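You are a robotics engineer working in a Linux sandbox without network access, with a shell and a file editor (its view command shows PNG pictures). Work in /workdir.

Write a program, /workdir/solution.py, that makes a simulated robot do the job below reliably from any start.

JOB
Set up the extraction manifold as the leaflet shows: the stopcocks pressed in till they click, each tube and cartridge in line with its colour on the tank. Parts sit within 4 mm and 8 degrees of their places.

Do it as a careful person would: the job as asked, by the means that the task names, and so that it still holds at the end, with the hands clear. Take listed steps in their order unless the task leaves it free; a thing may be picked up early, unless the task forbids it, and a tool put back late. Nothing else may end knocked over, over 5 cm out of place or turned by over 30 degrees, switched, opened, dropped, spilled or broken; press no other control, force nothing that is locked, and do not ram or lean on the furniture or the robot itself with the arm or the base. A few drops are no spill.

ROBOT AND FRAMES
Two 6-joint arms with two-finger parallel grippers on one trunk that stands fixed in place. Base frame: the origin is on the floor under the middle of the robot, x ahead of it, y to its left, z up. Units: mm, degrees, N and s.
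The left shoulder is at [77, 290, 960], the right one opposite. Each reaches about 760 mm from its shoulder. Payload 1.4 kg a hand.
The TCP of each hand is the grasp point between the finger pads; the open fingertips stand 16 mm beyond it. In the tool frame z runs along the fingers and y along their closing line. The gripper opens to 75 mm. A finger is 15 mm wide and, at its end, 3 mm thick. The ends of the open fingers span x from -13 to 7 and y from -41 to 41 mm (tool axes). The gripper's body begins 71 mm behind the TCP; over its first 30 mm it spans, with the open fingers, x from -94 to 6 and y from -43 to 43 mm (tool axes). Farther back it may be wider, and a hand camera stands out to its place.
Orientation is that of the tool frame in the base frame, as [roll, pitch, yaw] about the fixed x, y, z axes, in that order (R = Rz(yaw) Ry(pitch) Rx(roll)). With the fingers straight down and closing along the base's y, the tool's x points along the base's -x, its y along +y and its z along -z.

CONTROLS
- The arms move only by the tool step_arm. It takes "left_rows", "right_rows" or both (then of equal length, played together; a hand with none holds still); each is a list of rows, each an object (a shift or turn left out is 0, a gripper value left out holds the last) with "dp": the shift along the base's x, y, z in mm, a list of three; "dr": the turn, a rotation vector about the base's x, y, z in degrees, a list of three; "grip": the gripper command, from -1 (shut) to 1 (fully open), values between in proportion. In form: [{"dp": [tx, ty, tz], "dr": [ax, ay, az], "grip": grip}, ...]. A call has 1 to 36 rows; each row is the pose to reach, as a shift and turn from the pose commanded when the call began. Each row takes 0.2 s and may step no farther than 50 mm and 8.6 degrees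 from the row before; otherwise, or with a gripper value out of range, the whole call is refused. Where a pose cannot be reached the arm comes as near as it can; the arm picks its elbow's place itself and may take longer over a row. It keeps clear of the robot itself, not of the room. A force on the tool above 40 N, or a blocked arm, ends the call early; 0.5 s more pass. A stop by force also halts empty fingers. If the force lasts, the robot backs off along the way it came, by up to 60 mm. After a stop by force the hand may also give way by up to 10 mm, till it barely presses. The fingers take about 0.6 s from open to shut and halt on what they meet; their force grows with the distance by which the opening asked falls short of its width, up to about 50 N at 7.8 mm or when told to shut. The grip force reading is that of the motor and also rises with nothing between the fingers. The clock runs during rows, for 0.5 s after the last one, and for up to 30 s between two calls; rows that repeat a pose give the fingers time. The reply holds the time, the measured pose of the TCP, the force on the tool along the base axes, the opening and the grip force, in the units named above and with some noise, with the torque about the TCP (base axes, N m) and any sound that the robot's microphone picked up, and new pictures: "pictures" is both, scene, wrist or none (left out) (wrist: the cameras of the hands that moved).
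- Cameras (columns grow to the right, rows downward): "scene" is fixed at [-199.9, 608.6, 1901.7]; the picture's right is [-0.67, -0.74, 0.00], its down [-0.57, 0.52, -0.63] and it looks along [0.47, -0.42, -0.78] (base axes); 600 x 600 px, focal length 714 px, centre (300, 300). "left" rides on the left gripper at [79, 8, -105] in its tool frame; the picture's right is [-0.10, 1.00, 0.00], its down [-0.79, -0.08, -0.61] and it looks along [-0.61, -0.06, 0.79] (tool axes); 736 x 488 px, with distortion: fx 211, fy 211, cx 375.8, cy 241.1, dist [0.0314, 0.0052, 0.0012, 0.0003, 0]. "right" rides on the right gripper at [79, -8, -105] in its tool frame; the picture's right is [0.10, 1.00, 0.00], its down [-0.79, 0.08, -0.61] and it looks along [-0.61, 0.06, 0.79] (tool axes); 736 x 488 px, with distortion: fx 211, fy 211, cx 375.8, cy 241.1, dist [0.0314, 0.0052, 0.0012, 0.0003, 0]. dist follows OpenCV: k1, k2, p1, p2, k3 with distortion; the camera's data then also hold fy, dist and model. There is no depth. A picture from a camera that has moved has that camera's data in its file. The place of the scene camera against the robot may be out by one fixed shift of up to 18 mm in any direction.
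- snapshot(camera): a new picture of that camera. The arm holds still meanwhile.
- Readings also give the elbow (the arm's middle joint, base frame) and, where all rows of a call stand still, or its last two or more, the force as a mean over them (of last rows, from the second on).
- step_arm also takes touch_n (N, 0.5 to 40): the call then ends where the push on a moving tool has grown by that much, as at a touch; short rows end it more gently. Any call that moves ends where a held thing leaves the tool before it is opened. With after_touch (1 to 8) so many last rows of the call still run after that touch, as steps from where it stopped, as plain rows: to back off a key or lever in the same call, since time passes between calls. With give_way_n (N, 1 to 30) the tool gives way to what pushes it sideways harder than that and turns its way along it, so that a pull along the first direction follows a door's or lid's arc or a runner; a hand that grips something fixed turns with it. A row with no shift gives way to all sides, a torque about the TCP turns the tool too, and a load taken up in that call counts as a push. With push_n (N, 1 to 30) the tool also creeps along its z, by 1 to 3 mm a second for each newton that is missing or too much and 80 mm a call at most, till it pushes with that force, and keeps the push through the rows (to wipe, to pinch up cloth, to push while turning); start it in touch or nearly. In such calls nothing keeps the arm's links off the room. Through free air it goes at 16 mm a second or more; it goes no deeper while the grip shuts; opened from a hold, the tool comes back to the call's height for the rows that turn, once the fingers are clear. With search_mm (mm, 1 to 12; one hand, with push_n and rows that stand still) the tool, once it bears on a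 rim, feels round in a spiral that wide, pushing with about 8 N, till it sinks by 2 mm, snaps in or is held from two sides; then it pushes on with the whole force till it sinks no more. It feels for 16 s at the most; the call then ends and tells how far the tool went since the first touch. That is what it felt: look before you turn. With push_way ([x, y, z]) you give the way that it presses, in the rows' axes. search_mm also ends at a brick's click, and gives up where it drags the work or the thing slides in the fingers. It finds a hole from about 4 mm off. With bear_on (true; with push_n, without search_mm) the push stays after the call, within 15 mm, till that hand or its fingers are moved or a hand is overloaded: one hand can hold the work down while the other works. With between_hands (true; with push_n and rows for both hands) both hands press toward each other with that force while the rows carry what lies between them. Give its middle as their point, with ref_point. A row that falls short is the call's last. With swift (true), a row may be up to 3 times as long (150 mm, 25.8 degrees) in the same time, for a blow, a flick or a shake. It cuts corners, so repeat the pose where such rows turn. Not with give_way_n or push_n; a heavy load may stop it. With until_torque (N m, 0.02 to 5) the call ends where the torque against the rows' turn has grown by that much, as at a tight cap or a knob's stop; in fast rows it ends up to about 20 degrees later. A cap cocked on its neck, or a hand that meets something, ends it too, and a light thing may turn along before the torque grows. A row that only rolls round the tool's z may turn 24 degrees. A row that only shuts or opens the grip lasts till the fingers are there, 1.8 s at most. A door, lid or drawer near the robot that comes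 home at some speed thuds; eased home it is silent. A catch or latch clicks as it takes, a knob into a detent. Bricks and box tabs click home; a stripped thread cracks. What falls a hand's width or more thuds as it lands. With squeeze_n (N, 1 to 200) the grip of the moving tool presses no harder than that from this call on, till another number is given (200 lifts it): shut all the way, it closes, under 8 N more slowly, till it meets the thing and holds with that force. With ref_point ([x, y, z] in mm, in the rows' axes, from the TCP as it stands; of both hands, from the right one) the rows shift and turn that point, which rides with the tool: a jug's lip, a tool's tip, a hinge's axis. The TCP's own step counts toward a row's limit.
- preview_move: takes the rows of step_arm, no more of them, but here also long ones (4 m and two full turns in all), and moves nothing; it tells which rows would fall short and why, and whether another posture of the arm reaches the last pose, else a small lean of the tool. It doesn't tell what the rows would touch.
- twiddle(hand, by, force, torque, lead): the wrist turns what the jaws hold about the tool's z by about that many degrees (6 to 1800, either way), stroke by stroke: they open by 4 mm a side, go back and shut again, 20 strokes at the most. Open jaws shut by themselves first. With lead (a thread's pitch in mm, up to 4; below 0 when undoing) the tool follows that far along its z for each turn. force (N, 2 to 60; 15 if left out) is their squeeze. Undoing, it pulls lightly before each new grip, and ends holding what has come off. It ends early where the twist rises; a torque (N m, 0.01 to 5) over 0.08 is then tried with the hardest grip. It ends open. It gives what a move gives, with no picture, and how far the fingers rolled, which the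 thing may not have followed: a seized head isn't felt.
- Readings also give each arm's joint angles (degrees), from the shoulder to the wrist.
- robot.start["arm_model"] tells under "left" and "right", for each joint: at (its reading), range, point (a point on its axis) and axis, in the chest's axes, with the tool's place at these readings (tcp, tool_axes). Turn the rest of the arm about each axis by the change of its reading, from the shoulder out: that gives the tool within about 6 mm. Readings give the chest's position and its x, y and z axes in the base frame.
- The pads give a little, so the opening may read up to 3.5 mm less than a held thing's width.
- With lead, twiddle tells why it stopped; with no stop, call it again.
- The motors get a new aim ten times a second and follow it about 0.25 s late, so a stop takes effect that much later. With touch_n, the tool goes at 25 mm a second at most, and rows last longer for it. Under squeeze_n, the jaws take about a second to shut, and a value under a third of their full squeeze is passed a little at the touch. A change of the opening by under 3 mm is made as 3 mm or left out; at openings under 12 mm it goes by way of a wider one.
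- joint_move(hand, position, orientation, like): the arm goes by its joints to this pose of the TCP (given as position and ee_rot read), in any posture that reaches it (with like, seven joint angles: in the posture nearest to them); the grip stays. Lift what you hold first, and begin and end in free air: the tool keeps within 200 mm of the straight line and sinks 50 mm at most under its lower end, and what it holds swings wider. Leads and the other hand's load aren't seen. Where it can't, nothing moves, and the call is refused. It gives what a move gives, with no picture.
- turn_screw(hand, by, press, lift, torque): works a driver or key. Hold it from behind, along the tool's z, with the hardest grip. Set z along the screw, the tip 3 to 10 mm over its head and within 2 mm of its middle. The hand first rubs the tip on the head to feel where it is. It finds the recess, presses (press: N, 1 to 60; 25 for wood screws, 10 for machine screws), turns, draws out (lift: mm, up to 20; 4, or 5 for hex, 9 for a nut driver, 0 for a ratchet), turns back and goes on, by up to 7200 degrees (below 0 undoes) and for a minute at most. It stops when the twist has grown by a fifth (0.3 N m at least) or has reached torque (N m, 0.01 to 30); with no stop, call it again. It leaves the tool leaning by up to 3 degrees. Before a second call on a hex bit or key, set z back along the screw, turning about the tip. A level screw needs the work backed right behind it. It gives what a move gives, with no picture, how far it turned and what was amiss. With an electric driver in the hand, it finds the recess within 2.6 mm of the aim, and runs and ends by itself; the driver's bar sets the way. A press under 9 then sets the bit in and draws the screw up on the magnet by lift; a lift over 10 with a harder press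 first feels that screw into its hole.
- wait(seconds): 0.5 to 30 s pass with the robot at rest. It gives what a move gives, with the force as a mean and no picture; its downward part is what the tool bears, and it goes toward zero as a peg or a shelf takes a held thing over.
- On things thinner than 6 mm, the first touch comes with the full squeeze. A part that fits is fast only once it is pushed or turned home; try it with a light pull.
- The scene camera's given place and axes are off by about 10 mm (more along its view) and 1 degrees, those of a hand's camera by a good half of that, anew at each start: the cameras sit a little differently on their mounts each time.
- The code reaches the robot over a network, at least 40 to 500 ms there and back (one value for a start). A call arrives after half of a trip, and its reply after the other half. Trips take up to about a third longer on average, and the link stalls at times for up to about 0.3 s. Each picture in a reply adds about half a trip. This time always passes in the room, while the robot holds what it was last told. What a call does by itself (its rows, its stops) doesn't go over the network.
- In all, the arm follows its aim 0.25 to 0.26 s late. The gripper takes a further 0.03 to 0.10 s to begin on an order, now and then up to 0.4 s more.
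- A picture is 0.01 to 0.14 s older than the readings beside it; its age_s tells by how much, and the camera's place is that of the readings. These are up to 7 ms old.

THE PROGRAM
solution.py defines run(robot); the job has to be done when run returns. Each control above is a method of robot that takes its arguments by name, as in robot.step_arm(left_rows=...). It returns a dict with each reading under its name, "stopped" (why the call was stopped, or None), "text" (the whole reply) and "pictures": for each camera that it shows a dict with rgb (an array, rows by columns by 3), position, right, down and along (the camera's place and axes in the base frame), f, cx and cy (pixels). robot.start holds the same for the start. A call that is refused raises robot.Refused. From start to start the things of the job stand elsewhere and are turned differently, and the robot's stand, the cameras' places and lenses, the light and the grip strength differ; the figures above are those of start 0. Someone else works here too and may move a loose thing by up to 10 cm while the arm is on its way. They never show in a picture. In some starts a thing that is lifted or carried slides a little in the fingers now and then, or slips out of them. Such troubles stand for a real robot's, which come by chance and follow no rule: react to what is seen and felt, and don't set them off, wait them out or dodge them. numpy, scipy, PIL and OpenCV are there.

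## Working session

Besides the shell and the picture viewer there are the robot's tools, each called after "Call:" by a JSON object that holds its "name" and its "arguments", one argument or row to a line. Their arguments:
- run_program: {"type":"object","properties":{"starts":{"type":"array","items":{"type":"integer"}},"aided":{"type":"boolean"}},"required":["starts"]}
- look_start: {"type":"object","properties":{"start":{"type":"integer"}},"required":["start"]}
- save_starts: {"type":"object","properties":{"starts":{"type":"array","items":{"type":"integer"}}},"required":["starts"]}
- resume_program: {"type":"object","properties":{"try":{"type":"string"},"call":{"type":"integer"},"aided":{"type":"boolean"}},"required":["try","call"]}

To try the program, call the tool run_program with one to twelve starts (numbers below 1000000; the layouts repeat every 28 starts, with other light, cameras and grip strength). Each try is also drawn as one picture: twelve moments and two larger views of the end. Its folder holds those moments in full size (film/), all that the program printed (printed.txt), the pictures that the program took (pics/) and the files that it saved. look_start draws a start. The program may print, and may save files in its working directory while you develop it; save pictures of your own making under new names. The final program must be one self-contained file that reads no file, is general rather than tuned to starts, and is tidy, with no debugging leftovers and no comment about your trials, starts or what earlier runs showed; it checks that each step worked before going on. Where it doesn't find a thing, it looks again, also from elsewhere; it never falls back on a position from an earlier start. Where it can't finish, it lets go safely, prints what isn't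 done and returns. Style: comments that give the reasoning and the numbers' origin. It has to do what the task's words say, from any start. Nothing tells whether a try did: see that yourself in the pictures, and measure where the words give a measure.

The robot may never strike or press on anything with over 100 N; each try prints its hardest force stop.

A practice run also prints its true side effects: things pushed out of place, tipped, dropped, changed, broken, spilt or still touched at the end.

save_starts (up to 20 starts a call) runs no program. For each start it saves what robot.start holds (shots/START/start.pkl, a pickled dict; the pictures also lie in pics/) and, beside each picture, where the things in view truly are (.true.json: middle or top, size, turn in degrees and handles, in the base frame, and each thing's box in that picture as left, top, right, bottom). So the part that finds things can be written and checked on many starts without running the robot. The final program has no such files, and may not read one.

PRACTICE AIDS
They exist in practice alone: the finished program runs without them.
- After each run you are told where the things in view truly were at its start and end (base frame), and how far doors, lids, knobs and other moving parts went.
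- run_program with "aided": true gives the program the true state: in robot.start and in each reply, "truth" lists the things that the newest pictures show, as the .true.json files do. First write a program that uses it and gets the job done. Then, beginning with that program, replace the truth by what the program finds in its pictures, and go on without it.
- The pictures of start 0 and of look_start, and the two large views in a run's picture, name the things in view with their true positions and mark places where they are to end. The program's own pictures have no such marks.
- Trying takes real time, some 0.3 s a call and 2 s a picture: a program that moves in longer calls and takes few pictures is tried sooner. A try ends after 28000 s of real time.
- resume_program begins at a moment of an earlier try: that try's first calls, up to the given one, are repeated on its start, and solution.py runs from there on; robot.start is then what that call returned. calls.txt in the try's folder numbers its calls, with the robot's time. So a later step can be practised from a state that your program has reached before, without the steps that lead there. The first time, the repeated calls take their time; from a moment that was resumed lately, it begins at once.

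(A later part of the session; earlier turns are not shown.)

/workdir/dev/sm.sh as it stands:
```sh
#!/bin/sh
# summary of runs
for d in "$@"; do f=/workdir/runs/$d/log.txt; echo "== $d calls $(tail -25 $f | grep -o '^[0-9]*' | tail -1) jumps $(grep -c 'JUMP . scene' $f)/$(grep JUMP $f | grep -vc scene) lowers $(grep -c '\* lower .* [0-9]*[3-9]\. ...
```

Call:
{"name": "run_program", "arguments": {
  "starts": [212,213,214,215,216,217,218,219,220,221,222,223]
}}

```text
start 212: the program ran to its end; ended at 2432 s after 1294 calls; force stops 0; side effects: none; picture: runs/030_start212/film.png
truly, at the start (base frame, mm): manifold tank middle [541.0, 50.0, 802.0], turned -71.0 degrees; manifold rack middle [558.0, -268.0, 803.0], turned -84.0 degrees; manifold lid middle [416.0, 358.0, 780.0], turned -86.0 degrees; collection tube middle [545.0, 307.0, 798.0], turned -86.0 degrees; collection tube middle [537.0, 426.0, 798.0], turned -86.0 degrees; collection tube middle [534.0, 466.0, 798.0], turned -86.0 degrees; collection tube middle [542.0, 347.0, 798.0], turned -86.0 degrees; collection tube middle [548.0, 267.0, 798.0], turned -86.0 degrees; collection tube middle [539.0, 386.0, 798.0], turned -86.0 degrees; extraction cartridge middle [447.0, -261.0, 785.0], turned -84.0 degrees; extraction cartridge middle [460.0, -380.0, 785.0], turned -84.0 degrees; extraction cartridge middle [451.0, -300.0, 785.0], turned -84.0 degrees; extraction cartridge middle [438.0, -181.0, 785.0], turned -84.0 degrees; extraction cartridge middle [442.0, -221.0, 785.0], turned -84.0 degrees; extraction cartridge middle [456.0, -340.0, 785.0], turned -84.0 degrees; stopcock middle [370.0, -189.0, 768.0], turned -84.0 degrees
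truly, at the end (base frame, mm): manifold tank middle [540.0, 50.0, 802.0], turned -71.0 degrees; manifold rack middle [550.0, 64.0, 803.0], turned -71.0 degrees; manifold lid middle [549.0, 66.0, 869.0], turned -71.0 degrees; collection tube middle [530.0, 125.0, 804.0], turned 69.0 degrees; collection tube middle [519.0, 153.0, 804.0], turned -167.0 degrees; collection tube middle [539.0, 96.0, 804.0], turned -131.0 degrees; collection tube middle [561.0, 32.0, 804.0], turned -141.0 degrees; collection tube middle [571.0, 3.0, 804.0], turned -120.0 degrees; collection tube middle [581.0, -25.0, 804.0], turned -174.0 degrees; extraction cartridge middle [518.0, 155.0, 937.0], turned -41.0 degrees; extraction cartridge middle [528.0, 126.0, 937.0], turned 10.0 degrees; extraction cartridge middle [559.0, 33.0, 937.0], turned -42.0 degrees; extraction cartridge middle [538.0, 98.0, 937.0], turned -102.0 degrees; extraction cartridge middle [569.0, 5.0, 937.0], turned -69.0 degrees; extraction cartridge middle [579.0, -23.0, 937.0], turned -51.0 degrees; stopcock middle [514.0, 153.0, 892.0], turned -71.0 degrees
260 Setback: the tube has slipped out of the fingers
289 Setback: the tube is not where it should be
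309 Setback: the tube is not found
334 Setback: the tube is not found
368 Setback: the tube has slipped out of the fingers
406 Setback: the tube had to be laid elsewhere first
711 Setback: the stopcock has not clicked
804 Setback: the stopcock has not clicked
real 4199

start 213: the program ran to its end; ended at 2346 s after 1237 calls; force stops 0; side effects: none; picture: runs/030_start213/film.png
truly, at the start (base frame, mm): manifold tank middle [537.0, 59.0, 802.0], turned -96.0 degrees; manifold rack middle [595.0, -287.0, 803.0], turned -97.0 degrees; manifold lid middle [457.0, 368.0, 780.0], turned -90.0 degrees; collection tube middle [581.0, 307.0, 798.0], turned -90.0 degrees; collection tube middle [582.0, 427.0, 798.0], turned -90.0 degrees; collection tube middle [583.0, 467.0, 798.0], turned -90.0 degrees; collection tube middle [582.0, 347.0, 798.0], turned -90.0 degrees; collection tube middle [581.0, 267.0, 798.0], turned -90.0 degrees; collection tube middle [582.0, 387.0, 798.0], turned -90.0 degrees; extraction cartridge middle [488.0, -254.0, 785.0], turned -97.0 degrees; extraction cartridge middle [474.0, -373.0, 785.0], turned -97.0 degrees; extraction cartridge middle [483.0, -294.0, 785.0], turned -97.0 degrees; extraction cartridge middle [497.0, -175.0, 785.0], turned -97.0 degrees; extraction cartridge middle [493.0, -214.0, 785.0], turned -97.0 degrees; extraction cartridge middle [478.0, -334.0, 785.0], turned -97.0 degrees; stopcock middle [429.0, -167.0, 768.0], turned -97.0 degrees
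truly, at the end (base frame, mm): manifold tank middle [537.0, 59.0, 802.0], turned -96.0 degrees; manifold rack middle [552.0, 68.0, 803.0], turned -96.0 degrees; manifold lid middle [550.0, 67.0, 869.0], turned -96.0 degrees; collection tube middle [559.0, 132.0, 804.0], turned -106.0 degrees; collection tube middle [563.0, 162.0, 804.0], turned -97.0 degrees; collection tube middle [556.0, 101.0, 804.0], turned -127.0 degrees; collection tube middle [549.0, 34.0, 804.0], turned -127.0 degrees; collection tube middle [543.0, -26.0, 804.0], turned -156.0 degrees; collection tube middle [546.0, 4.0, 804.0], turned -107.0 degrees; extraction cartridge middle [557.0, 131.0, 937.0], turned -37.0 degrees; extraction cartridge middle [560.0, 160.0, 937.0], turned -46.0 degrees; extraction cartridge middle [554.0, 101.0, 937.0], turned -38.0 degrees; extraction cartridge middle [547.0, 33.0, 937.0], turned -77.0 degrees; extraction cartridge middle [540.0, -26.0, 937.0], turned -59.0 degrees; extraction cartridge middle [544.0, 4.0, 937.0], turned -27.0 degrees; stopcock middle [556.0, 161.0, 892.0], turned -96.0 degrees
507 Setback: the stopcock sits 1.4 mm and 13.5 degrees off
602 Setback: the stopcock has not clicked
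695 Setback: the stopcock has not clicked
747 Setback: the stopcock has not clicked
749 Setback: the stopcock is not where it should be
real 4058

start 214: the program ran to its end; ended at 1826 s after 1039 calls; force stops 0; side effects: none; picture: runs/030_start214/film.png
truly, at the start (base frame, mm): manifold tank middle [551.0, 31.0, 802.0], turned -93.0 degrees; manifold rack middle [551.0, -266.0, 803.0], turned -91.0 degrees; manifold lid middle [404.0, 375.0, 780.0], turned -93.0 degrees; collection tube middle [526.0, 309.0, 798.0], turned -93.0 degrees; collection tube middle [532.0, 429.0, 798.0], turned -93.0 degrees; collection tube middle [534.0, 469.0, 798.0], turned -93.0 degrees; collection tube middle [528.0, 349.0, 798.0], turned -93.0 degrees; collection tube middle [524.0, 269.0, 798.0], turned -93.0 degrees; collection tube middle [530.0, 389.0, 798.0], turned -93.0 degrees; extraction cartridge middle [442.0, -244.0, 785.0], turned -91.0 degrees; extraction cartridge middle [440.0, -364.0, 785.0], turned -91.0 degrees; extraction cartridge middle [441.0, -284.0, 785.0], turned -91.0 degrees; extraction cartridge middle [443.0, -164.0, 785.0], turned -91.0 degrees; extraction cartridge middle [442.0, -204.0, 785.0], turned -91.0 degrees; extraction cartridge middle [441.0, -324.0, 785.0], turned -91.0 degrees; stopcock middle [374.0, -164.0, 768.0], turned -91.0 degrees
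truly, at the end (base frame, mm): manifold tank middle [551.0, 31.0, 802.0], turned -93.0 degrees; manifold rack middle [564.0, 41.0, 803.0], turned -93.0 degrees; manifold lid middle [565.0, 40.0, 869.0], turned -93.0 degrees; collection tube middle [567.0, 106.0, 804.0], turned -103.0 degrees; collection tube middle [570.0, 135.0, 804.0], turned -103.0 degrees; collection tube middle [566.0, 75.0, 804.0], turned -123.0 degrees; collection tube middle [562.0, 8.0, 804.0], turned -124.0 degrees; collection tube middle [560.0, -53.0, 804.0], turned -153.0 degrees; collection tube middle [561.0, -22.0, 804.0], turned -114.0 degrees; extraction cartridge middle [570.0, 134.0, 937.0], turned -62.0 degrees; extraction cartridge middle [569.0, 104.0, 937.0], turned 6.0 degrees; extraction cartridge middle [567.0, 74.0, 937.0], turned -35.0 degrees; extraction cartridge middle [563.0, 6.0, 937.0], turned -74.0 degrees; extraction cartridge middle [560.0, -54.0, 937.0], turned -44.0 degrees; extraction cartridge middle [562.0, -24.0, 937.0], turned -25.0 degrees; stopcock middle [567.0, 134.0, 892.0], turned -92.0 degrees
207 Setback: the tube is not where it should be
490 Setback: the stopcock has not clicked
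real 3220

start 215: the program ran to its end; ended at 1783 s after 1065 calls; force stops 0; side effects: none; picture: runs/030_start215/film.png
truly, at the start (base frame, mm): manifold tank middle [506.0, 39.0, 802.0], turned -93.0 degrees; manifold rack middle [557.0, -271.0, 803.0], turned -88.0 degrees; manifold lid middle [417.0, 356.0, 780.0], turned -85.0 degrees; collection tube middle [547.0, 308.0, 798.0], turned -85.0 degrees; collection tube middle [536.0, 428.0, 798.0], turned -85.0 degrees; collection tube middle [532.0, 467.0, 798.0], turned -85.0 degrees; collection tube middle [544.0, 348.0, 798.0], turned -85.0 degrees; collection tube middle [551.0, 268.0, 798.0], turned -85.0 degrees; collection tube middle [540.0, 388.0, 798.0], turned -85.0 degrees; extraction cartridge middle [446.0, -254.0, 785.0], turned -88.0 degrees; extraction cartridge middle [450.0, -374.0, 785.0], turned -88.0 degrees; extraction cartridge middle [448.0, -294.0, 785.0], turned -88.0 degrees; extraction cartridge middle [444.0, -174.0, 785.0], turned -88.0 degrees; extraction cartridge middle [445.0, -214.0, 785.0], turned -88.0 degrees; extraction cartridge middle [449.0, -334.0, 785.0], turned -88.0 degrees; stopcock middle [375.0, -176.0, 768.0], turned -88.0 degrees
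truly, at the end (base frame, mm): manifold tank middle [449.0, 22.0, 802.0], turned -95.0 degrees; manifold rack middle [464.0, 33.0, 803.0], turned -95.0 degrees; manifold lid middle [463.0, 33.0, 869.0], turned -96.0 degrees; collection tube middle [469.0, 97.0, 804.0], turned -106.0 degrees; collection tube middle [472.0, 127.0, 804.0], turned 174.0 degrees; collection tube middle [466.0, 67.0, 804.0], turned -127.0 degrees; collection tube middle [460.0, 0.0, 804.0], turned -156.0 degrees; collection tube middle [457.0, -30.0, 804.0], turned -134.0 degrees; collection tube middle [455.0, -61.0, 804.0], turned -176.0 degrees; extraction cartridge middle [472.0, 126.0, 937.0], turned -56.0 degrees; extraction cartridge middle [470.0, 96.0, 937.0], turned -15.0 degrees; extraction cartridge middle [466.0, 67.0, 937.0], turned -26.0 degrees; extraction cartridge middle [460.0, -1.0, 937.0], turned -77.0 degrees; extraction cartridge middle [454.0, -61.0, 937.0], turned -37.0 degrees; extraction cartridge middle [457.0, -31.0, 937.0], turned -16.0 degrees; stopcock middle [468.0, 127.0, 892.0], turned -95.0 degrees
43 Setback: the tank is not where it should be
real 3087

start 216: the program ran to its end; ended at 1723 s after 1044 calls; force stops 0; side effects: none; picture: runs/030_start216/film.png
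truly, at the start (base frame, mm): manifold tank middle [551.0, 49.0, 802.0], turned -114.0 degrees; manifold rack middle [548.0, -282.0, 803.0], turned -97.0 degrees; manifold lid middle [416.0, 359.0, 780.0], turned -86.0 degrees; collection tube middle [545.0, 308.0, 798.0], turned -86.0 degrees; collection tube middle [537.0, 427.0, 798.0], turned -86.0 degrees; collection tube middle [534.0, 467.0, 798.0], turned -86.0 degrees; collection tube middle [542.0, 347.0, 798.0], turned -86.0 degrees; collection tube middle [547.0, 268.0, 798.0], turned -86.0 degrees; collection tube middle [539.0, 387.0, 798.0], turned -86.0 degrees; extraction cartridge middle [441.0, -249.0, 785.0], turned -97.0 degrees; extraction cartridge middle [428.0, -368.0, 785.0], turned -97.0 degrees; extraction cartridge middle [437.0, -289.0, 785.0], turned -97.0 degrees; extraction cartridge middle [451.0, -170.0, 785.0], turned -97.0 degrees; extraction cartridge middle [446.0, -209.0, 785.0], turned -97.0 degrees; extraction cartridge middle [432.0, -328.0, 785.0], turned -97.0 degrees; stopcock middle [382.0, -162.0, 768.0], turned -97.0 degrees
truly, at the end (base frame, mm): manifold tank middle [551.0, 50.0, 802.0], turned -114.0 degrees; manifold rack middle [568.0, 55.0, 803.0], turned -114.0 degrees; manifold lid middle [567.0, 53.0, 869.0], turned -114.0 degrees; collection tube middle [594.0, 113.0, 804.0], turned -114.0 degrees; collection tube middle [607.0, 141.0, 804.0], turned -115.0 degrees; collection tube middle [583.0, 85.0, 804.0], turned -134.0 degrees; collection tube middle [554.0, 24.0, 804.0], turned -114.0 degrees; collection tube middle [542.0, -3.0, 804.0], turned -115.0 degrees; collection tube middle [530.0, -30.0, 804.0], turned -135.0 degrees; extraction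 cartridge middle [605.0, 140.0, 937.0], turned -54.0 degrees; extraction cartridge middle [593.0, 112.0, 937.0], turned -44.0 degrees; extraction cartridge middle [580.0, 84.0, 937.0], turned -54.0 degrees; extraction cartridge middle [553.0, 23.0, 937.0], turned -74.0 degrees; extraction cartridge middle [528.0, -32.0, 937.0], turned -68.0 degrees; extraction cartridge middle [541.0, -5.0, 937.0], turned -44.0 degrees; stopcock middle [601.0, 141.0, 892.0], turned -114.0 degrees
real 3076

start 217: the program ran to its end; ended at 1818 s after 1023 calls; force stops 0; side effects: none; picture: runs/030_start217/film.png
truly, at the start (base frame, mm): manifold tank middle [507.0, 6.0, 802.0], turned -78.0 degrees; manifold rack middle [604.0, -312.0, 803.0], turned -90.0 degrees; manifold lid middle [461.0, 317.0, 780.0], turned -90.0 degrees; collection tube middle [586.0, 257.0, 798.0], turned -90.0 degrees; collection tube middle [586.0, 377.0, 798.0], turned -90.0 degrees; collection tube middle [586.0, 417.0, 798.0], turned -90.0 degrees; collection tube middle [586.0, 297.0, 798.0], turned -90.0 degrees; collection tube middle [586.0, 217.0, 798.0], turned -90.0 degrees; collection tube middle [586.0, 337.0, 798.0], turned -90.0 degrees; extraction cartridge middle [494.0, -292.0, 785.0], turned -90.0 degrees; extraction cartridge middle [493.0, -412.0, 785.0], turned -90.0 degrees; extraction cartridge middle [494.0, -332.0, 785.0], turned -90.0 degrees; extraction cartridge middle [494.0, -212.0, 785.0], turned -90.0 degrees; extraction cartridge middle [494.0, -252.0, 785.0], turned -90.0 degrees; extraction cartridge middle [494.0, -372.0, 785.0], turned -90.0 degrees; stopcock middle [425.0, -212.0, 768.0], turned -90.0 degrees
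truly, at the end (base frame, mm): manifold tank middle [507.0, 6.0, 802.0], turned -78.0 degrees; manifold rack middle [517.0, 19.0, 803.0], turned -78.0 degrees; manifold lid middle [517.0, 19.0, 869.0], turned -77.0 degrees; collection tube middle [504.0, 82.0, 804.0], turned -129.0 degrees; collection tube middle [498.0, 112.0, 804.0], turned -179.0 degrees; collection tube middle [511.0, 53.0, 804.0], turned -129.0 degrees; collection tube middle [523.0, -14.0, 804.0], turned -149.0 degrees; collection tube middle [530.0, -44.0, 804.0], turned -138.0 degrees; collection tube middle [536.0, -73.0, 804.0], turned -169.0 degrees; extraction cartridge middle [497.0, 111.0, 937.0], turned -46.0 degrees; extraction cartridge middle [504.0, 82.0, 937.0], turned 5.0 degrees; extraction cartridge middle [510.0, 52.0, 937.0], turned -8.0 degrees; extraction cartridge middle [525.0, -14.0, 937.0], turned -68.0 degrees; extraction cartridge middle [531.0, -43.0, 937.0], turned -79.0 degrees; extraction cartridge middle [537.0, -73.0, 937.0], turned -50.0 degrees; stopcock middle [499.0, 81.0, 892.0], turned -78.0 degrees
real 3068

start 218: the program ran to its end; ended at 1995 s after 1037 calls; force stops 0; side effects: none; picture: runs/030_start218/film.png
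truly, at the start (base frame, mm): manifold tank middle [516.0, 57.0, 802.0], turned -90.0 degrees; manifold rack middle [622.0, -242.0, 803.0], turned -89.0 degrees; manifold lid middle [461.0, 376.0, 780.0], turned -94.0 degrees; collection tube middle [582.0, 307.0, 798.0], turned -94.0 degrees; collection tube middle [590.0, 427.0, 798.0], turned -94.0 degrees; collection tube middle [593.0, 467.0, 798.0], turned -94.0 degrees; collection tube middle [585.0, 347.0, 798.0], turned -94.0 degrees; collection tube middle [579.0, 267.0, 798.0], turned -94.0 degrees; collection tube middle [588.0, 387.0, 798.0], turned -94.0 degrees; extraction cartridge middle [512.0, -225.0, 785.0], turned -89.0 degrees; extraction cartridge middle [514.0, -345.0, 785.0], turned -89.0 degrees; extraction cartridge middle [513.0, -265.0, 785.0], turned -89.0 degrees; extraction cartridge middle [510.0, -145.0, 785.0], turned -89.0 degrees; extraction cartridge middle [511.0, -185.0, 785.0], turned -89.0 degrees; extraction cartridge middle [514.0, -305.0, 785.0], turned -89.0 degrees; stopcock middle [441.0, -146.0, 768.0], turned -89.0 degrees
truly, at the end (base frame, mm): manifold tank middle [515.0, 57.0, 802.0], turned -89.0 degrees; manifold rack middle [529.0, 67.0, 803.0], turned -90.0 degrees; manifold lid middle [527.0, 69.0, 869.0], turned -90.0 degrees; collection tube middle [528.0, 131.0, 804.0], turned -109.0 degrees; collection tube middle [528.0, 161.0, 804.0], turned -99.0 degrees; collection tube middle [529.0, 100.0, 804.0], turned -128.0 degrees; collection tube middle [529.0, 32.0, 804.0], turned -111.0 degrees; collection tube middle [529.0, -27.0, 804.0], turned -160.0 degrees; collection tube middle [529.0, 4.0, 804.0], turned -142.0 degrees; extraction cartridge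 middle [527.0, 133.0, 937.0], turned -39.0 degrees; extraction cartridge middle [527.0, 163.0, 937.0], turned -30.0 degrees; extraction cartridge middle [527.0, 103.0, 937.0], turned -21.0 degrees; extraction cartridge middle [528.0, 35.0, 937.0], turned -68.0 degrees; extraction cartridge middle [527.0, -25.0, 937.0], turned -32.0 degrees; extraction cartridge middle [528.0, 5.0, 937.0], turned -21.0 degrees; stopcock middle [523.0, 163.0, 892.0], turned -90.0 degrees
514 Setback: the stopcock has not clicked
real 3515

start 219: the program ran to its end; ended at 1967 s after 1096 calls; force stops 0; side effects: none; picture: runs/030_start219/film.png
truly, at the start (base frame, mm): manifold tank middle [518.0, 36.0, 802.0], turned -77.0 degrees; manifold rack middle [598.0, -273.0, 803.0], turned -89.0 degrees; manifold lid middle [463.0, 375.0, 780.0], turned -97.0 degrees; collection tube middle [580.0, 300.0, 798.0], turned -97.0 degrees; collection tube middle [594.0, 420.0, 798.0], turned -97.0 degrees; collection tube middle [599.0, 459.0, 798.0], turned -97.0 degrees; collection tube middle [584.0, 340.0, 798.0], turned -97.0 degrees; collection tube middle [575.0, 261.0, 798.0], turned -97.0 degrees; collection tube middle [589.0, 380.0, 798.0], turned -97.0 degrees; extraction cartridge middle [488.0, -256.0, 785.0], turned -89.0 degrees; extraction cartridge middle [491.0, -376.0, 785.0], turned -89.0 degrees; extraction cartridge middle [489.0, -296.0, 785.0], turned -89.0 degrees; extraction cartridge middle [486.0, -176.0, 785.0], turned -89.0 degrees; extraction cartridge middle [487.0, -216.0, 785.0], turned -89.0 degrees; extraction cartridge middle [490.0, -336.0, 785.0], turned -89.0 degrees; stopcock middle [417.0, -178.0, 768.0], turned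 -89.0 degrees
truly, at the end (base frame, mm): manifold tank middle [518.0, 36.0, 802.0], turned -77.0 degrees; manifold rack middle [529.0, 49.0, 803.0], turned -77.0 degrees; manifold lid middle [529.0, 50.0, 869.0], turned -77.0 degrees; collection tube middle [514.0, 112.0, 804.0], turned -128.0 degrees; collection tube middle [509.0, 140.0, 804.0], turned -86.0 degrees; collection tube middle [522.0, 82.0, 804.0], turned -117.0 degrees; collection tube middle [537.0, 17.0, 804.0], turned -148.0 degrees; collection tube middle [551.0, -42.0, 804.0], turned -167.0 degrees; collection tube middle [545.0, -13.0, 804.0], turned -146.0 degrees; extraction cartridge middle [508.0, 142.0, 937.0], turned -46.0 degrees; extraction cartridge middle [514.0, 113.0, 937.0], turned -7.0 degrees; extraction cartridge middle [521.0, 83.0, 937.0], turned -16.0 degrees; extraction cartridge middle [536.0, 17.0, 937.0], turned -77.0 degrees; extraction cartridge middle [550.0, -42.0, 937.0], turned -78.0 degrees; extraction cartridge middle [543.0, -12.0, 937.0], turned -57.0 degrees; stopcock middle [504.0, 141.0, 892.0], turned -76.0 degrees
557 Setback: the stopcock has not clicked
real 3446

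start 220: the program ran to its end; ended at 1655 s after 1008 calls; force stops 0; side effects: none; picture: runs/030_start220/film.png
truly, at the start (base frame, mm): manifold tank middle [503.0, 53.0, 802.0], turned -97.0 degrees; manifold rack middle [604.0, -266.0, 803.0], turned -89.0 degrees; manifold lid middle [456.0, 355.0, 780.0], turned -88.0 degrees; collection tube middle [583.0, 299.0, 798.0], turned -88.0 degrees; collection tube middle [579.0, 419.0, 798.0], turned -88.0 degrees; collection tube middle [577.0, 459.0, 798.0], turned -88.0 degrees; collection tube middle [581.0, 339.0, 798.0], turned -88.0 degrees; collection tube middle [584.0, 259.0, 798.0], turned -88.0 degrees; collection tube middle [580.0, 379.0, 798.0], turned -88.0 degrees; extraction cartridge middle [494.0, -247.0, 785.0], turned -89.0 degrees; extraction cartridge middle [495.0, -367.0, 785.0], turned -89.0 degrees; extraction cartridge middle [495.0, -287.0, 785.0], turned -89.0 degrees; extraction cartridge middle [493.0, -167.0, 785.0], turned -89.0 degrees; extraction cartridge middle [494.0, -207.0, 785.0], turned -89.0 degrees; extraction cartridge middle [495.0, -327.0, 785.0], turned -89.0 degrees; stopcock middle [424.0, -168.0, 768.0], turned -89.0 degrees
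truly, at the end (base frame, mm): manifold tank middle [503.0, 53.0, 802.0], turned -97.0 degrees; manifold rack middle [517.0, 62.0, 803.0], turned -97.0 degrees; manifold lid middle [518.0, 62.0, 869.0], turned -97.0 degrees; collection tube middle [524.0, 126.0, 804.0], turned -107.0 degrees; collection tube middle [529.0, 155.0, 804.0], turned -96.0 degrees; collection tube middle [521.0, 96.0, 804.0], turned -128.0 degrees; collection tube middle [513.0, 28.0, 804.0], turned -117.0 degrees; collection tube middle [509.0, -2.0, 804.0], turned -95.0 degrees; collection tube middle [506.0, -31.0, 804.0], turned -178.0 degrees; extraction cartridge middle [530.0, 155.0, 937.0], turned -56.0 degrees; extraction cartridge middle [526.0, 125.0, 937.0], turned -13.0 degrees; extraction cartridge middle [522.0, 96.0, 937.0], turned -27.0 degrees; extraction cartridge middle [513.0, 28.0, 937.0], turned -78.0 degrees; extraction cartridge middle [506.0, -31.0, 937.0], turned -38.0 degrees; extraction cartridge middle [510.0, -2.0, 937.0], turned -28.0 degrees; stopcock middle [526.0, 155.0, 892.0], turned -97.0 degrees
real 2852

start 221: the program ran to its end; ended at 1932 s after 1178 calls; force stops 0; side effects: none; picture: runs/030_start221/film.png
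truly, at the start (base frame, mm): manifold tank middle [516.0, 60.0, 802.0], turned -87.0 degrees; manifold rack middle [610.0, -264.0, 803.0], turned -97.0 degrees; manifold lid middle [463.0, 379.0, 780.0], turned -102.0 degrees; collection tube middle [574.0, 295.0, 798.0], turned -102.0 degrees; collection tube middle [598.0, 412.0, 798.0], turned -102.0 degrees; collection tube middle [606.0, 451.0, 798.0], turned -102.0 degrees; collection tube middle [582.0, 334.0, 798.0], turned -102.0 degrees; collection tube middle [565.0, 255.0, 798.0], turned -102.0 degrees; collection tube middle [590.0, 373.0, 798.0], turned -102.0 degrees; extraction cartridge middle [503.0, -231.0, 785.0], turned -97.0 degrees; extraction cartridge middle [489.0, -350.0, 785.0], turned -97.0 degrees; extraction cartridge middle [498.0, -271.0, 785.0], turned -97.0 degrees; extraction cartridge middle [512.0, -152.0, 785.0], turned -97.0 degrees; extraction cartridge middle [507.0, -191.0, 785.0], turned -97.0 degrees; extraction cartridge middle [494.0, -311.0, 785.0], turned -97.0 degrees; stopcock middle [443.0, -144.0, 768.0], turned -97.0 degrees
truly, at the end (base frame, mm): manifold tank middle [516.0, 60.0, 802.0], turned -87.0 degrees; manifold rack middle [529.0, 71.0, 803.0], turned -87.0 degrees; manifold lid middle [527.0, 70.0, 869.0], turned -87.0 degrees; collection tube middle [524.0, 135.0, 804.0], turned -118.0 degrees; collection tube middle [524.0, 165.0, 804.0], turned -97.0 degrees; collection tube middle [526.0, 105.0, 804.0], turned -136.0 degrees; collection tube middle [530.0, 38.0, 804.0], turned -117.0 degrees; collection tube middle [535.0, -23.0, 804.0], turned 172.0 degrees; collection tube middle [533.0, 8.0, 804.0], turned -128.0 degrees; extraction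 cartridge middle [523.0, 134.0, 937.0], turned -36.0 degrees; extraction cartridge middle [522.0, 164.0, 937.0], turned -47.0 degrees; extraction cartridge middle [525.0, 104.0, 937.0], turned -26.0 degrees; extraction cartridge middle [529.0, 36.0, 937.0], turned -79.0 degrees; extraction cartridge middle [532.0, -24.0, 937.0], turned -48.0 degrees; extraction cartridge middle [530.0, 6.0, 937.0], turned -17.0 degrees; stopcock middle [518.0, 164.0, 892.0], turned -87.0 degrees
484 Setback: the stopcock has not clicked
587 Setback: the stopcock has not clicked
606 Setback: the fingers have missed the stopcock
629 Setback: the fingers have missed the stopcock
real 3392

start 222: the program ran to its end; ended at 1948 s after 1105 calls; force stops 0; side effects: none; picture: runs/030_start222/film.png
truly, at the start (base frame, mm): manifold tank middle [531.0, 39.0, 802.0], turned -87.0 degrees; manifold rack middle [596.0, -283.0, 803.0], turned -94.0 degrees; manifold lid middle [453.0, 359.0, 780.0], turned -88.0 degrees; collection tube middle [580.0, 304.0, 798.0], turned -88.0 degrees; collection tube middle [575.0, 424.0, 798.0], turned -88.0 degrees; collection tube middle [573.0, 464.0, 798.0], turned -88.0 degrees; collection tube middle [578.0, 344.0, 798.0], turned -88.0 degrees; collection tube middle [582.0, 264.0, 798.0], turned -88.0 degrees; collection tube middle [577.0, 384.0, 798.0], turned -88.0 degrees; extraction cartridge middle [487.0, -255.0, 785.0], turned -94.0 degrees; extraction cartridge middle [479.0, -375.0, 785.0], turned -94.0 degrees; extraction cartridge middle [484.0, -295.0, 785.0], turned -94.0 degrees; extraction cartridge middle [493.0, -175.0, 785.0], turned -94.0 degrees; extraction cartridge middle [490.0, -215.0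, 785.0], turned -94.0 degrees; extraction cartridge middle [481.0, -335.0, 785.0], turned -94.0 degrees; stopcock middle [424.0, -170.0, 768.0], turned -94.0 degrees
truly, at the end (base frame, mm): manifold tank middle [531.0, 39.0, 802.0], turned -87.0 degrees; manifold rack middle [542.0, 52.0, 803.0], turned -87.0 degrees; manifold lid middle [543.0, 50.0, 869.0], turned -87.0 degrees; collection tube middle [537.0, 116.0, 804.0], turned -96.0 degrees; collection tube middle [536.0, 145.0, 804.0], turned -89.0 degrees; collection tube middle [539.0, 86.0, 804.0], turned -108.0 degrees; collection tube middle [543.0, 19.0, 804.0], turned -97.0 degrees; collection tube middle [546.0, -11.0, 804.0], turned -115.0 degrees; collection tube middle [547.0, -41.0, 804.0], turned -157.0 degrees; extraction cartridge middle [539.0, 113.0, 937.0], turned -37.0 degrees; extraction cartridge middle [538.0, 143.0, 937.0], turned -38.0 degrees; extraction cartridge middle [541.0, 84.0, 937.0], turned -27.0 degrees; extraction cartridge middle [544.0, 16.0, 937.0], turned -78.0 degrees; extraction cartridge middle [548.0, -45.0, 937.0], turned -47.0 degrees; extraction cartridge middle [546.0, -14.0, 937.0], turned -17.0 degrees; stopcock middle [533.0, 143.0, 892.0], turned -90.0 degrees
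real 3258

start 223: the program ran to its end; ended at 1842 s after 1117 calls; force stops 0; side effects: none; picture: runs/030_start223/film.png
truly, at the start (base frame, mm): manifold tank middle [547.0, 53.0, 802.0], turned -85.0 degrees; manifold rack middle [540.0, -253.0, 803.0], turned -92.0 degrees; manifold lid middle [403.0, 377.0, 780.0], turned -99.0 degrees; collection tube middle [517.0, 299.0, 798.0], turned -99.0 degrees; collection tube middle [536.0, 418.0, 798.0], turned -99.0 degrees; collection tube middle [542.0, 457.0, 798.0], turned -99.0 degrees; collection tube middle [523.0, 339.0, 798.0], turned -99.0 degrees; collection tube middle [511.0, 259.0, 798.0], turned -99.0 degrees; collection tube middle [530.0, 378.0, 798.0], turned -99.0 degrees; extraction cartridge middle [430.0, -230.0, 785.0], turned -92.0 degrees; extraction cartridge middle [427.0, -350.0, 785.0], turned -92.0 degrees; extraction cartridge middle [429.0, -270.0, 785.0], turned -92.0 degrees; extraction cartridge middle [433.0, -150.0, 785.0], turned -92.0 degrees; extraction cartridge middle [431.0, -190.0, 785.0], turned -92.0 degrees; extraction cartridge middle [428.0, -310.0, 785.0], turned -92.0 degrees; stopcock middle [364.0, -148.0, 768.0], turned -92.0 degrees
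truly, at the end (base frame, mm): manifold tank middle [547.0, 53.0, 802.0], turned -85.0 degrees; manifold rack middle [560.0, 65.0, 803.0], turned -85.0 degrees; manifold lid middle [560.0, 65.0, 869.0], turned -85.0 degrees; collection tube middle [555.0, 128.0, 804.0], turned -117.0 degrees; collection tube middle [552.0, 158.0, 804.0], turned -95.0 degrees; collection tube middle [557.0, 98.0, 804.0], turned -124.0 degrees; collection tube middle [563.0, 31.0, 804.0], turned -106.0 degrees; collection tube middle [569.0, -29.0, 804.0], turned -145.0 degrees; collection tube middle [566.0, 1.0, 804.0], turned -114.0 degrees; extraction cartridge middle [555.0, 129.0, 937.0], turned -35.0 degrees; extraction cartridge middle [552.0, 158.0, 937.0], turned -35.0 degrees; extraction cartridge middle [558.0, 99.0, 937.0], turned -35.0 degrees; extraction cartridge middle [563.0, 31.0, 937.0], turned -76.0 degrees; extraction cartridge middle [568.0, -29.0, 937.0], turned -96.0 degrees; extraction cartridge middle [565.0, 1.0, 937.0], turned -24.0 degrees; stopcock middle [548.0, 158.0, 892.0], turned -86.0 degrees
real 3205
```

```bash
cd /workdir/dev; ./sm.sh $(cd ../runs; ls -d 030_*) | cut -c1-200
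```

```text
== 030_start212 calls 1294 jumps 0/4 lowers 22  lid [-1.1  1.7 -1.1 -0.2 -0.1  0.6] rack [ 0.9 -0.6 -0.7  0.  -0.4 -0.1] real 3994 cpu 604
260 !! Setback: the tube has slipped out of the fingers
289 !! Setback: the tube is not where it should be
309 !! Setback: the tube is not found
334 !! Setback: the tube is not found
368 !! Setback: the tube has slipped out of the fingers
406 !! Setback: the tube had to be laid elsewhere first
711 !! Setback: the stopcock has not clicked
804 !! Setback: the stopcock has not clicked
260    ', {'stopped': 'stopped in row 5 (left hand): the held thing left the tool; the commanded pose is now the measured one'})
368    ', {'stopped': 'stopped in row 3 (left hand): the held thing left the tool; the commanded pose is now the measured one'})
433    ', {'left hand out of reach, approached as far as the arm can': 'row 8 (row 8: joint 4 at its end (1 is at the shoulder); short by 24.0 mm and 1.0 degrees)'})
912    ', {'right hand out of reach, approached as far as the arm can': "row 10 (row 10: the arm would meet the robot's body; short by 17.0 mm and 0.0 degrees)"})
913    ', {'right hand out of reach, approached as far as the arm can': "row 1 (row 1: the arm would meet the robot's body; short by 19.0 mm and 0.0 degrees)"})
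== 030_start213 calls 1237 jumps 0/4 lowers 24  lid [-1.8 -1.1 -0.7 -0.1 -0.7 -0.2] rack [ 2.1 -0.4 -0.6 -0.1 -0.7 -0. ] real 3836 cpu 318
507 !! Setback: the stopcock sits 1.4 mm and 13.5 degrees off
602 !! Setback: the stopcock has not clicked
695 !! Setback: the stopcock has not clicked
747 !! Setback: the stopcock has not clicked
749 !! Setback: the stopcock is not where it should be
== 030_start214 calls 1039 jumps 0/2 lowers 21  lid [ 0.5 -1.6 -0.9 -0.1 -0.4 -0. ] rack [ 0.2 -0.5 -0.6 -0.1 -0.4  0.1] real 3063 cpu 301
207 !! Setback: the tube is not where it should be
490 !! Setback: the stopcock has not clicked
== 030_start215 calls 1065 jumps 0/4 lowers 20  lid [-0.2  0.9 -1.1 -0.1 -0.6 -0.3] rack [ 1.4  1.  -0.7  0.  -0.7 -0.1] real 2891 cpu 308
43 !! Setback: the tank is not where it should be
== 030_start216 calls 1044 jumps 0/1 lowers 21  lid [-1.3 -0.6 -0.9 -0.3 -0.4 -0.2] rack [ 1.3  0.6 -0.5 -0.2 -0.6 -0.3] real 2899 cpu 309
== 030_start217 calls 1023 jumps 0/2 lowers 20  lid [-0.9 -0.6 -0.8 -0.  -0.3  0.1] rack [ 0.1 -0.2 -0.4  0.  -0.3 -0.8] real 2820 cpu 272
== 030_start218 calls 1037 jumps 0/4 lowers 21  lid [-1.4  1.1 -0.9 -0.1 -0.3 -0.3] rack [ 0.4 -1.  -0.4 -0.  -0.  -0.2] real 3419 cpu 316
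514 !! Setback: the stopcock has not clicked
== 030_start219 calls 1096 jumps 0/1 lowers 21  lid [ 0.2 -0.1 -0.7 -0.1 -0.5 -0.4] rack [ 2.  -0.4 -0.4  0.  -0.6 -0.2] real 3164 cpu 298
557 !! Setback: the stopcock has not clicked
== 030_start220 calls 1008 jumps 0/1 lowers 20  lid [-0.5 -0.7 -0.7 -0.2 -0.5 -0.4] rack [-0.1 -0.4 -0.4  0.1 -0.4  0. ] real 2615 cpu 276
== 030_start221 calls 1178 jumps 0/5 lowers 23  lid [-1.7 -1.6 -0.6  0.  -0.6  0.1] rack [ 1.  -0.3 -0.4  0.2 -0.5  0.5] real 3176 cpu 344
484 !! Setback: the stopcock has not clicked
587 !! Setback: the stopcock has not clicked
606 !! Setback: the fingers have missed the stopcock
629 !! Setback: the fingers have missed the stopcock
595    ', {'left hand out of reach, approached as far as the arm can': 'row 2 (row 2: the arm would meet the other arm; short by 7.0 mm and 0.0 degrees)'})
597    ', {'left hand out of reach, approached as far as the arm can': 'row 1 (row 1: the arm would meet the other arm; short by 4.0 mm and 0.0 degrees)'})
598    ', {'left hand out of reach, approached as far as the arm can': 'row 1 (row 1: the arm would meet the other arm; short by 5.0 mm and 0.0 degrees)'})
599    ', {'left hand out of reach, approached as far as the arm can': 'row 1 (row 1: the arm would meet the other arm; short by 4.0 mm and 0.0 degrees)'})
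600    ', {'left hand out of reach, approached as far as the arm can': 'row 1 (row 1: the arm would meet the other arm; short by 5.0 mm and 0.0 degrees)'})
601    ', {'left hand out of reach, approached as far as the arm can': 'row 1 (row 1: the arm would meet the other arm; short by 4.0 mm and 0.0 degrees)'})
602    ', {'left hand out of reach, approached as far as the arm can': 'row 1 (row 1: the arm would meet the other arm; short by 4.0 mm and 0.0 degrees)'})
618    ', {'left hand out of reach, approached as far as the arm can': 'row 2 (row 2: the arm would meet the other arm; short by 6.0 mm and 0.0 degrees)'})
== 030_start222 calls 1105 jumps 0/2 lowers 20  lid [-1.5 -1.5 -0.7 -0.  -0.5 -0.1] rack [-1.2  1.3 -0.3  0.  -0.4  0.1] real 3015 cpu 297
== 030_start223 calls 1117 jumps 0/3 lowers 20  lid [ 0.3 -1.1 -1.2 -0.1 -0.1 -0.1] rack [ 1.3 -0.1 -0.7  0.1 -0.5  0.3] real 2942 cpu 289
```

View /workdir/runs/030_start212/film.png

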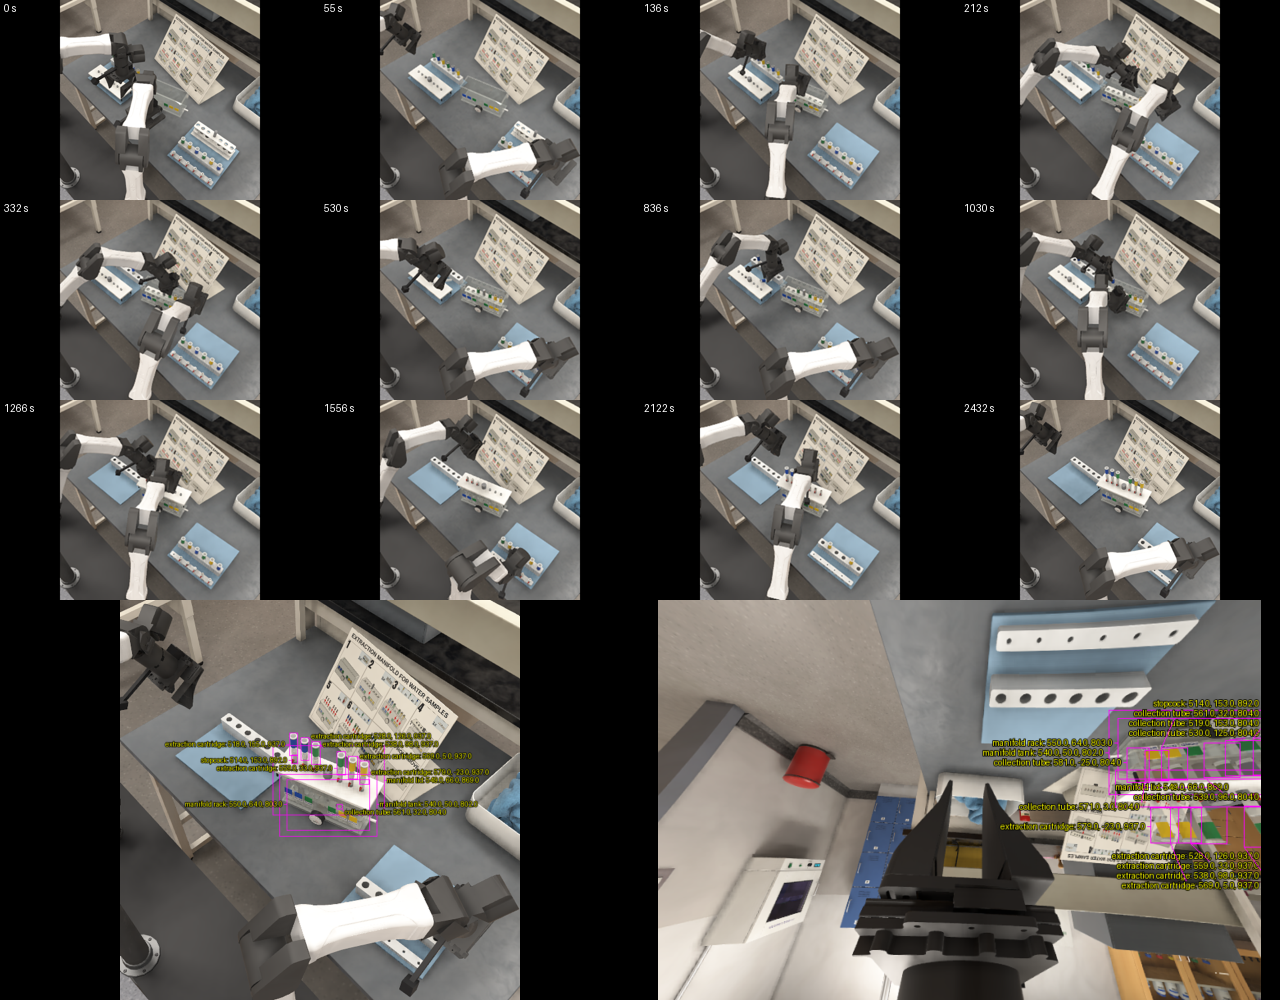

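```bash
cd /workdir/runs; awk '$1>=250 && $1<=470' 030_start212/log.txt | grep -v '  look\|  follow\|^[0-9]*     step' | cut -c1-200 | head -90
```

```text
255 * pick tube 14.8 [-0.5  0.2  1.4 -0.1  0.2 -0.3]
256 * watch right [501.8 -75.2 936.3] (1, 20)
260 !! Setback: the tube has slipped out of the fingers
263 * search l tube False [535.6 308.  747.6] -35.7
265 * search l tube False [535.7 308.  747.6] -35.8
267 * search l tube False [535.7 308.  747.6] -35.8
267 * best 3 (array([377.5, 268.2, 794.5]), [0.94, 0.35, -0.01], [-0.22, 0.56, -0.8])
269 * search l tube False [377.5 268.2 794.5] -69.9
269 * search l tube False [535.7 308.1 747.6] -35.7
269 * best 4 (array([378.8, 268.2, 792.8]), [0.93, 0.36, 0.0], [-0.29, 0.75, -0.6])
271 * search l tube False [378.8 268.2 792.8] -68.6
271 * search l tube False [377.5 268.2 794.5] -69.9
271 * search l tube False [535.7 308.  747.6] -35.8
271 * best 5 (array([372.8, 316.3, 793.6]), [0.98, -0.18, -0.01], [0.12, 0.7, -0.7])
273 * search l tube False [372.8 316.3 793.6] -100.7
273 * search l tube False [378.8 268.2 792.8] -68.6
273 * search l tube False [377.5 268.2 794.5] -69.9
273 * search l tube False [535.7 308.  747.6] -35.8
273 * best 6 (array([374.9, 313.3, 794.2]), [0.99, -0.14, -0.02], [-0.1, -0.59, -0.8])
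275 * search l tube False [374.9 313.3 794.2] -97.4
275 * search l tube False [372.8 316.3 793.6] -100.7
275 * search l tube False [378.8 268.2 792.8] -68.6
275 * search l tube False [377.5 268.2 794.5] -69.9
275 * search l tube False [535.7 308.  747.6] -35.8
275 * best 7 (array([373.7, 314.5, 793.3]), [0.99, -0.16, -0.0], [-0.09, -0.5, -0.86])
277 * search l tube False [373.7 314.5 793.3] -99.1
277 * search l tube False [374.9 313.3 794.2] -97.4
277 * search l tube False [372.8 316.3 793.6] -100.7
277 * search l tube False [378.8 268.2 792.8] -68.6
277 * search l tube False [377.5 268.2 794.5] -69.9
277 * search l tube False [535.7 308.  747.6] -35.7
277 * best 8 (array([518.7, 306.2, 754.4]), [-0.82, -0.09, 0.56], [0.57, -0.18, 0.8])
279 * search l tube False [518.7 306.2 754.4] -92.0
279 * search l tube False [373.7 314.5 793.3] -99.1
279 * search l tube False [374.9 313.3 794.2] -97.4
279 * search l tube False [372.8 316.3 793.6] -100.7
279 * search l tube False [378.8 268.2 792.8] -68.6
279 * search l tube False [377.5 268.2 794.5] -69.9
279 * search l tube False [535.7 308.  747.6] -35.8
279 * best 9 (array([518.7, 305.8, 755.6]), [-0.83, -0.09, 0.55], [-0.38, 0.81, -0.45])
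281 * search l tube False [518.7 305.8 755.6] 55.3
281 * search l tube True [517.6 306.8 753.5] -92.5
283 * plan tube 13 left (-70, 45) ('lay', array([438.1,  32. , 748. ]), -140) fall 3 room [8.  4.1] slack [132.2  83.4]
289 !! Setback: the tube is not where it should be
291 * search l tube False [535.8 308.  747.6] -35.8
293 * search l tube False [535.8 308.  747.6] -35.8
295 * search l tube False [535.8 308.  747.6] -35.8
295 * best 3 (array([377.2, 266.8, 792.9]), [0.93, 0.37, 0.0], [0.37, -0.93, 0.06])
298 * search l tube False [377.2 266.8 792.9] 113.9
298 * search l tube False [535.8 308.  747.6] -35.8
298 * best 4 (array([394.5, 263.1, 769.8]), [0.93, 0.38, -0.0], [0.33, -0.82, 0.47])
300 * search l tube False [394.5 263.1 769.8] 111.8
300 * search l tube False [377.2 266.8 792.9] 113.9
300 * search l tube False [535.8 308.  747.6] -35.8
300 * best 5 (array([377.1, 266.3, 795. ]), [0.93, 0.37, -0.02], [0.04, -0.05, 1.0])
302 * search l tube False [377.1 266.3 795. ] 111.9
302 * search l tube True [394.  263.7 769.7] 114.7
309 !! Setback: the tube is not found
315 * best 3 (array([377.7, 266.4, 794.3]), [0.93, 0.36, -0.02], [0.36, -0.92, 0.16])
317 * search l tube False [377.7 266.4 794.3] 105.9
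317 * best 4 (array([377.2, 267.8, 795.4]), [0.94, 0.35, -0.03], [0.33, -0.91, -0.25])
319 * search l tube False [377.2 267.8 795.4] -62.7
319 * search l tube False [377.7 266.4 794.3] 105.9
319 * best 5 (array([377.2, 268.8, 793.2]), [0.94, 0.34, -0.01], [0.34, -0.94, -0.07])
321 * search l tube False [377.2 268.8 793.2] -65.7
321 * search l tube False [377.2 267.8 795.4] -62.7
321 * search l tube False [377.7 266.4 794.3] 105.9
321 * best 6 (array([532.4, 298.5, 794.9]), [-1.0, 0.01, -0.01], [0.02, 0.68, -0.73])
323 * search l tube False [532.4 298.5 794.9] 89.9
323 * search l tube False [377.2 268.8 793.2] -65.7
323 * search l tube False [377.2 267.8 795.4] -62.7
323 * search l tube False [377.7 266.4 794.3] 105.9
323 * best 7 (array([378.2, 269.7, 793.6]), [0.94, 0.34, -0.01], [-0.08, 0.24, 0.97])
325 * search l tube False [378.2 269.7 793.6] 110.1
325 * search l tube False [532.4 298.5 794.9] 89.9
325 * search l tube False [377.2 268.8 793.2] -65.7
325 * search l tube False [377.2 267.8 795.4] -62.7
325 * search l tube False [377.7 266.4 794.3] 105.9
325 * best 8 (array([385.7, 312.6, 793.4]), [0.99, -0.16, 0.0], [-0.09, -0.54, 0.84])
327 * search l tube False [385.7 312.6 793.4] 81.0
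327 * search l tube False [378.2 269.7 793.6] 110.1
327 * search l tube False [532.4 298.5 794.9] 89.9
327 * search l tube False [377.2 268.8 793.2] -65.7
327 * search l tube False [377.2 267.8 795.4] -62.7
327 * search l tube False [377.7 266.4 794.3] 105.9
327 * best 9 (array([385.5, 313.6, 794.1]), [0.99, -0.16, -0.01], [-0.0, 0.06, -1.0])
329 * search l tube False [385.5 313.6 794.1] -99.4
329 * search l tube False [385.7 312.6 793.4] 81.0
329 * search l tube False [378.2 269.7 793.6] 110.1
329 * search l tube False [532.4 298.5 794.9] 89.9
```

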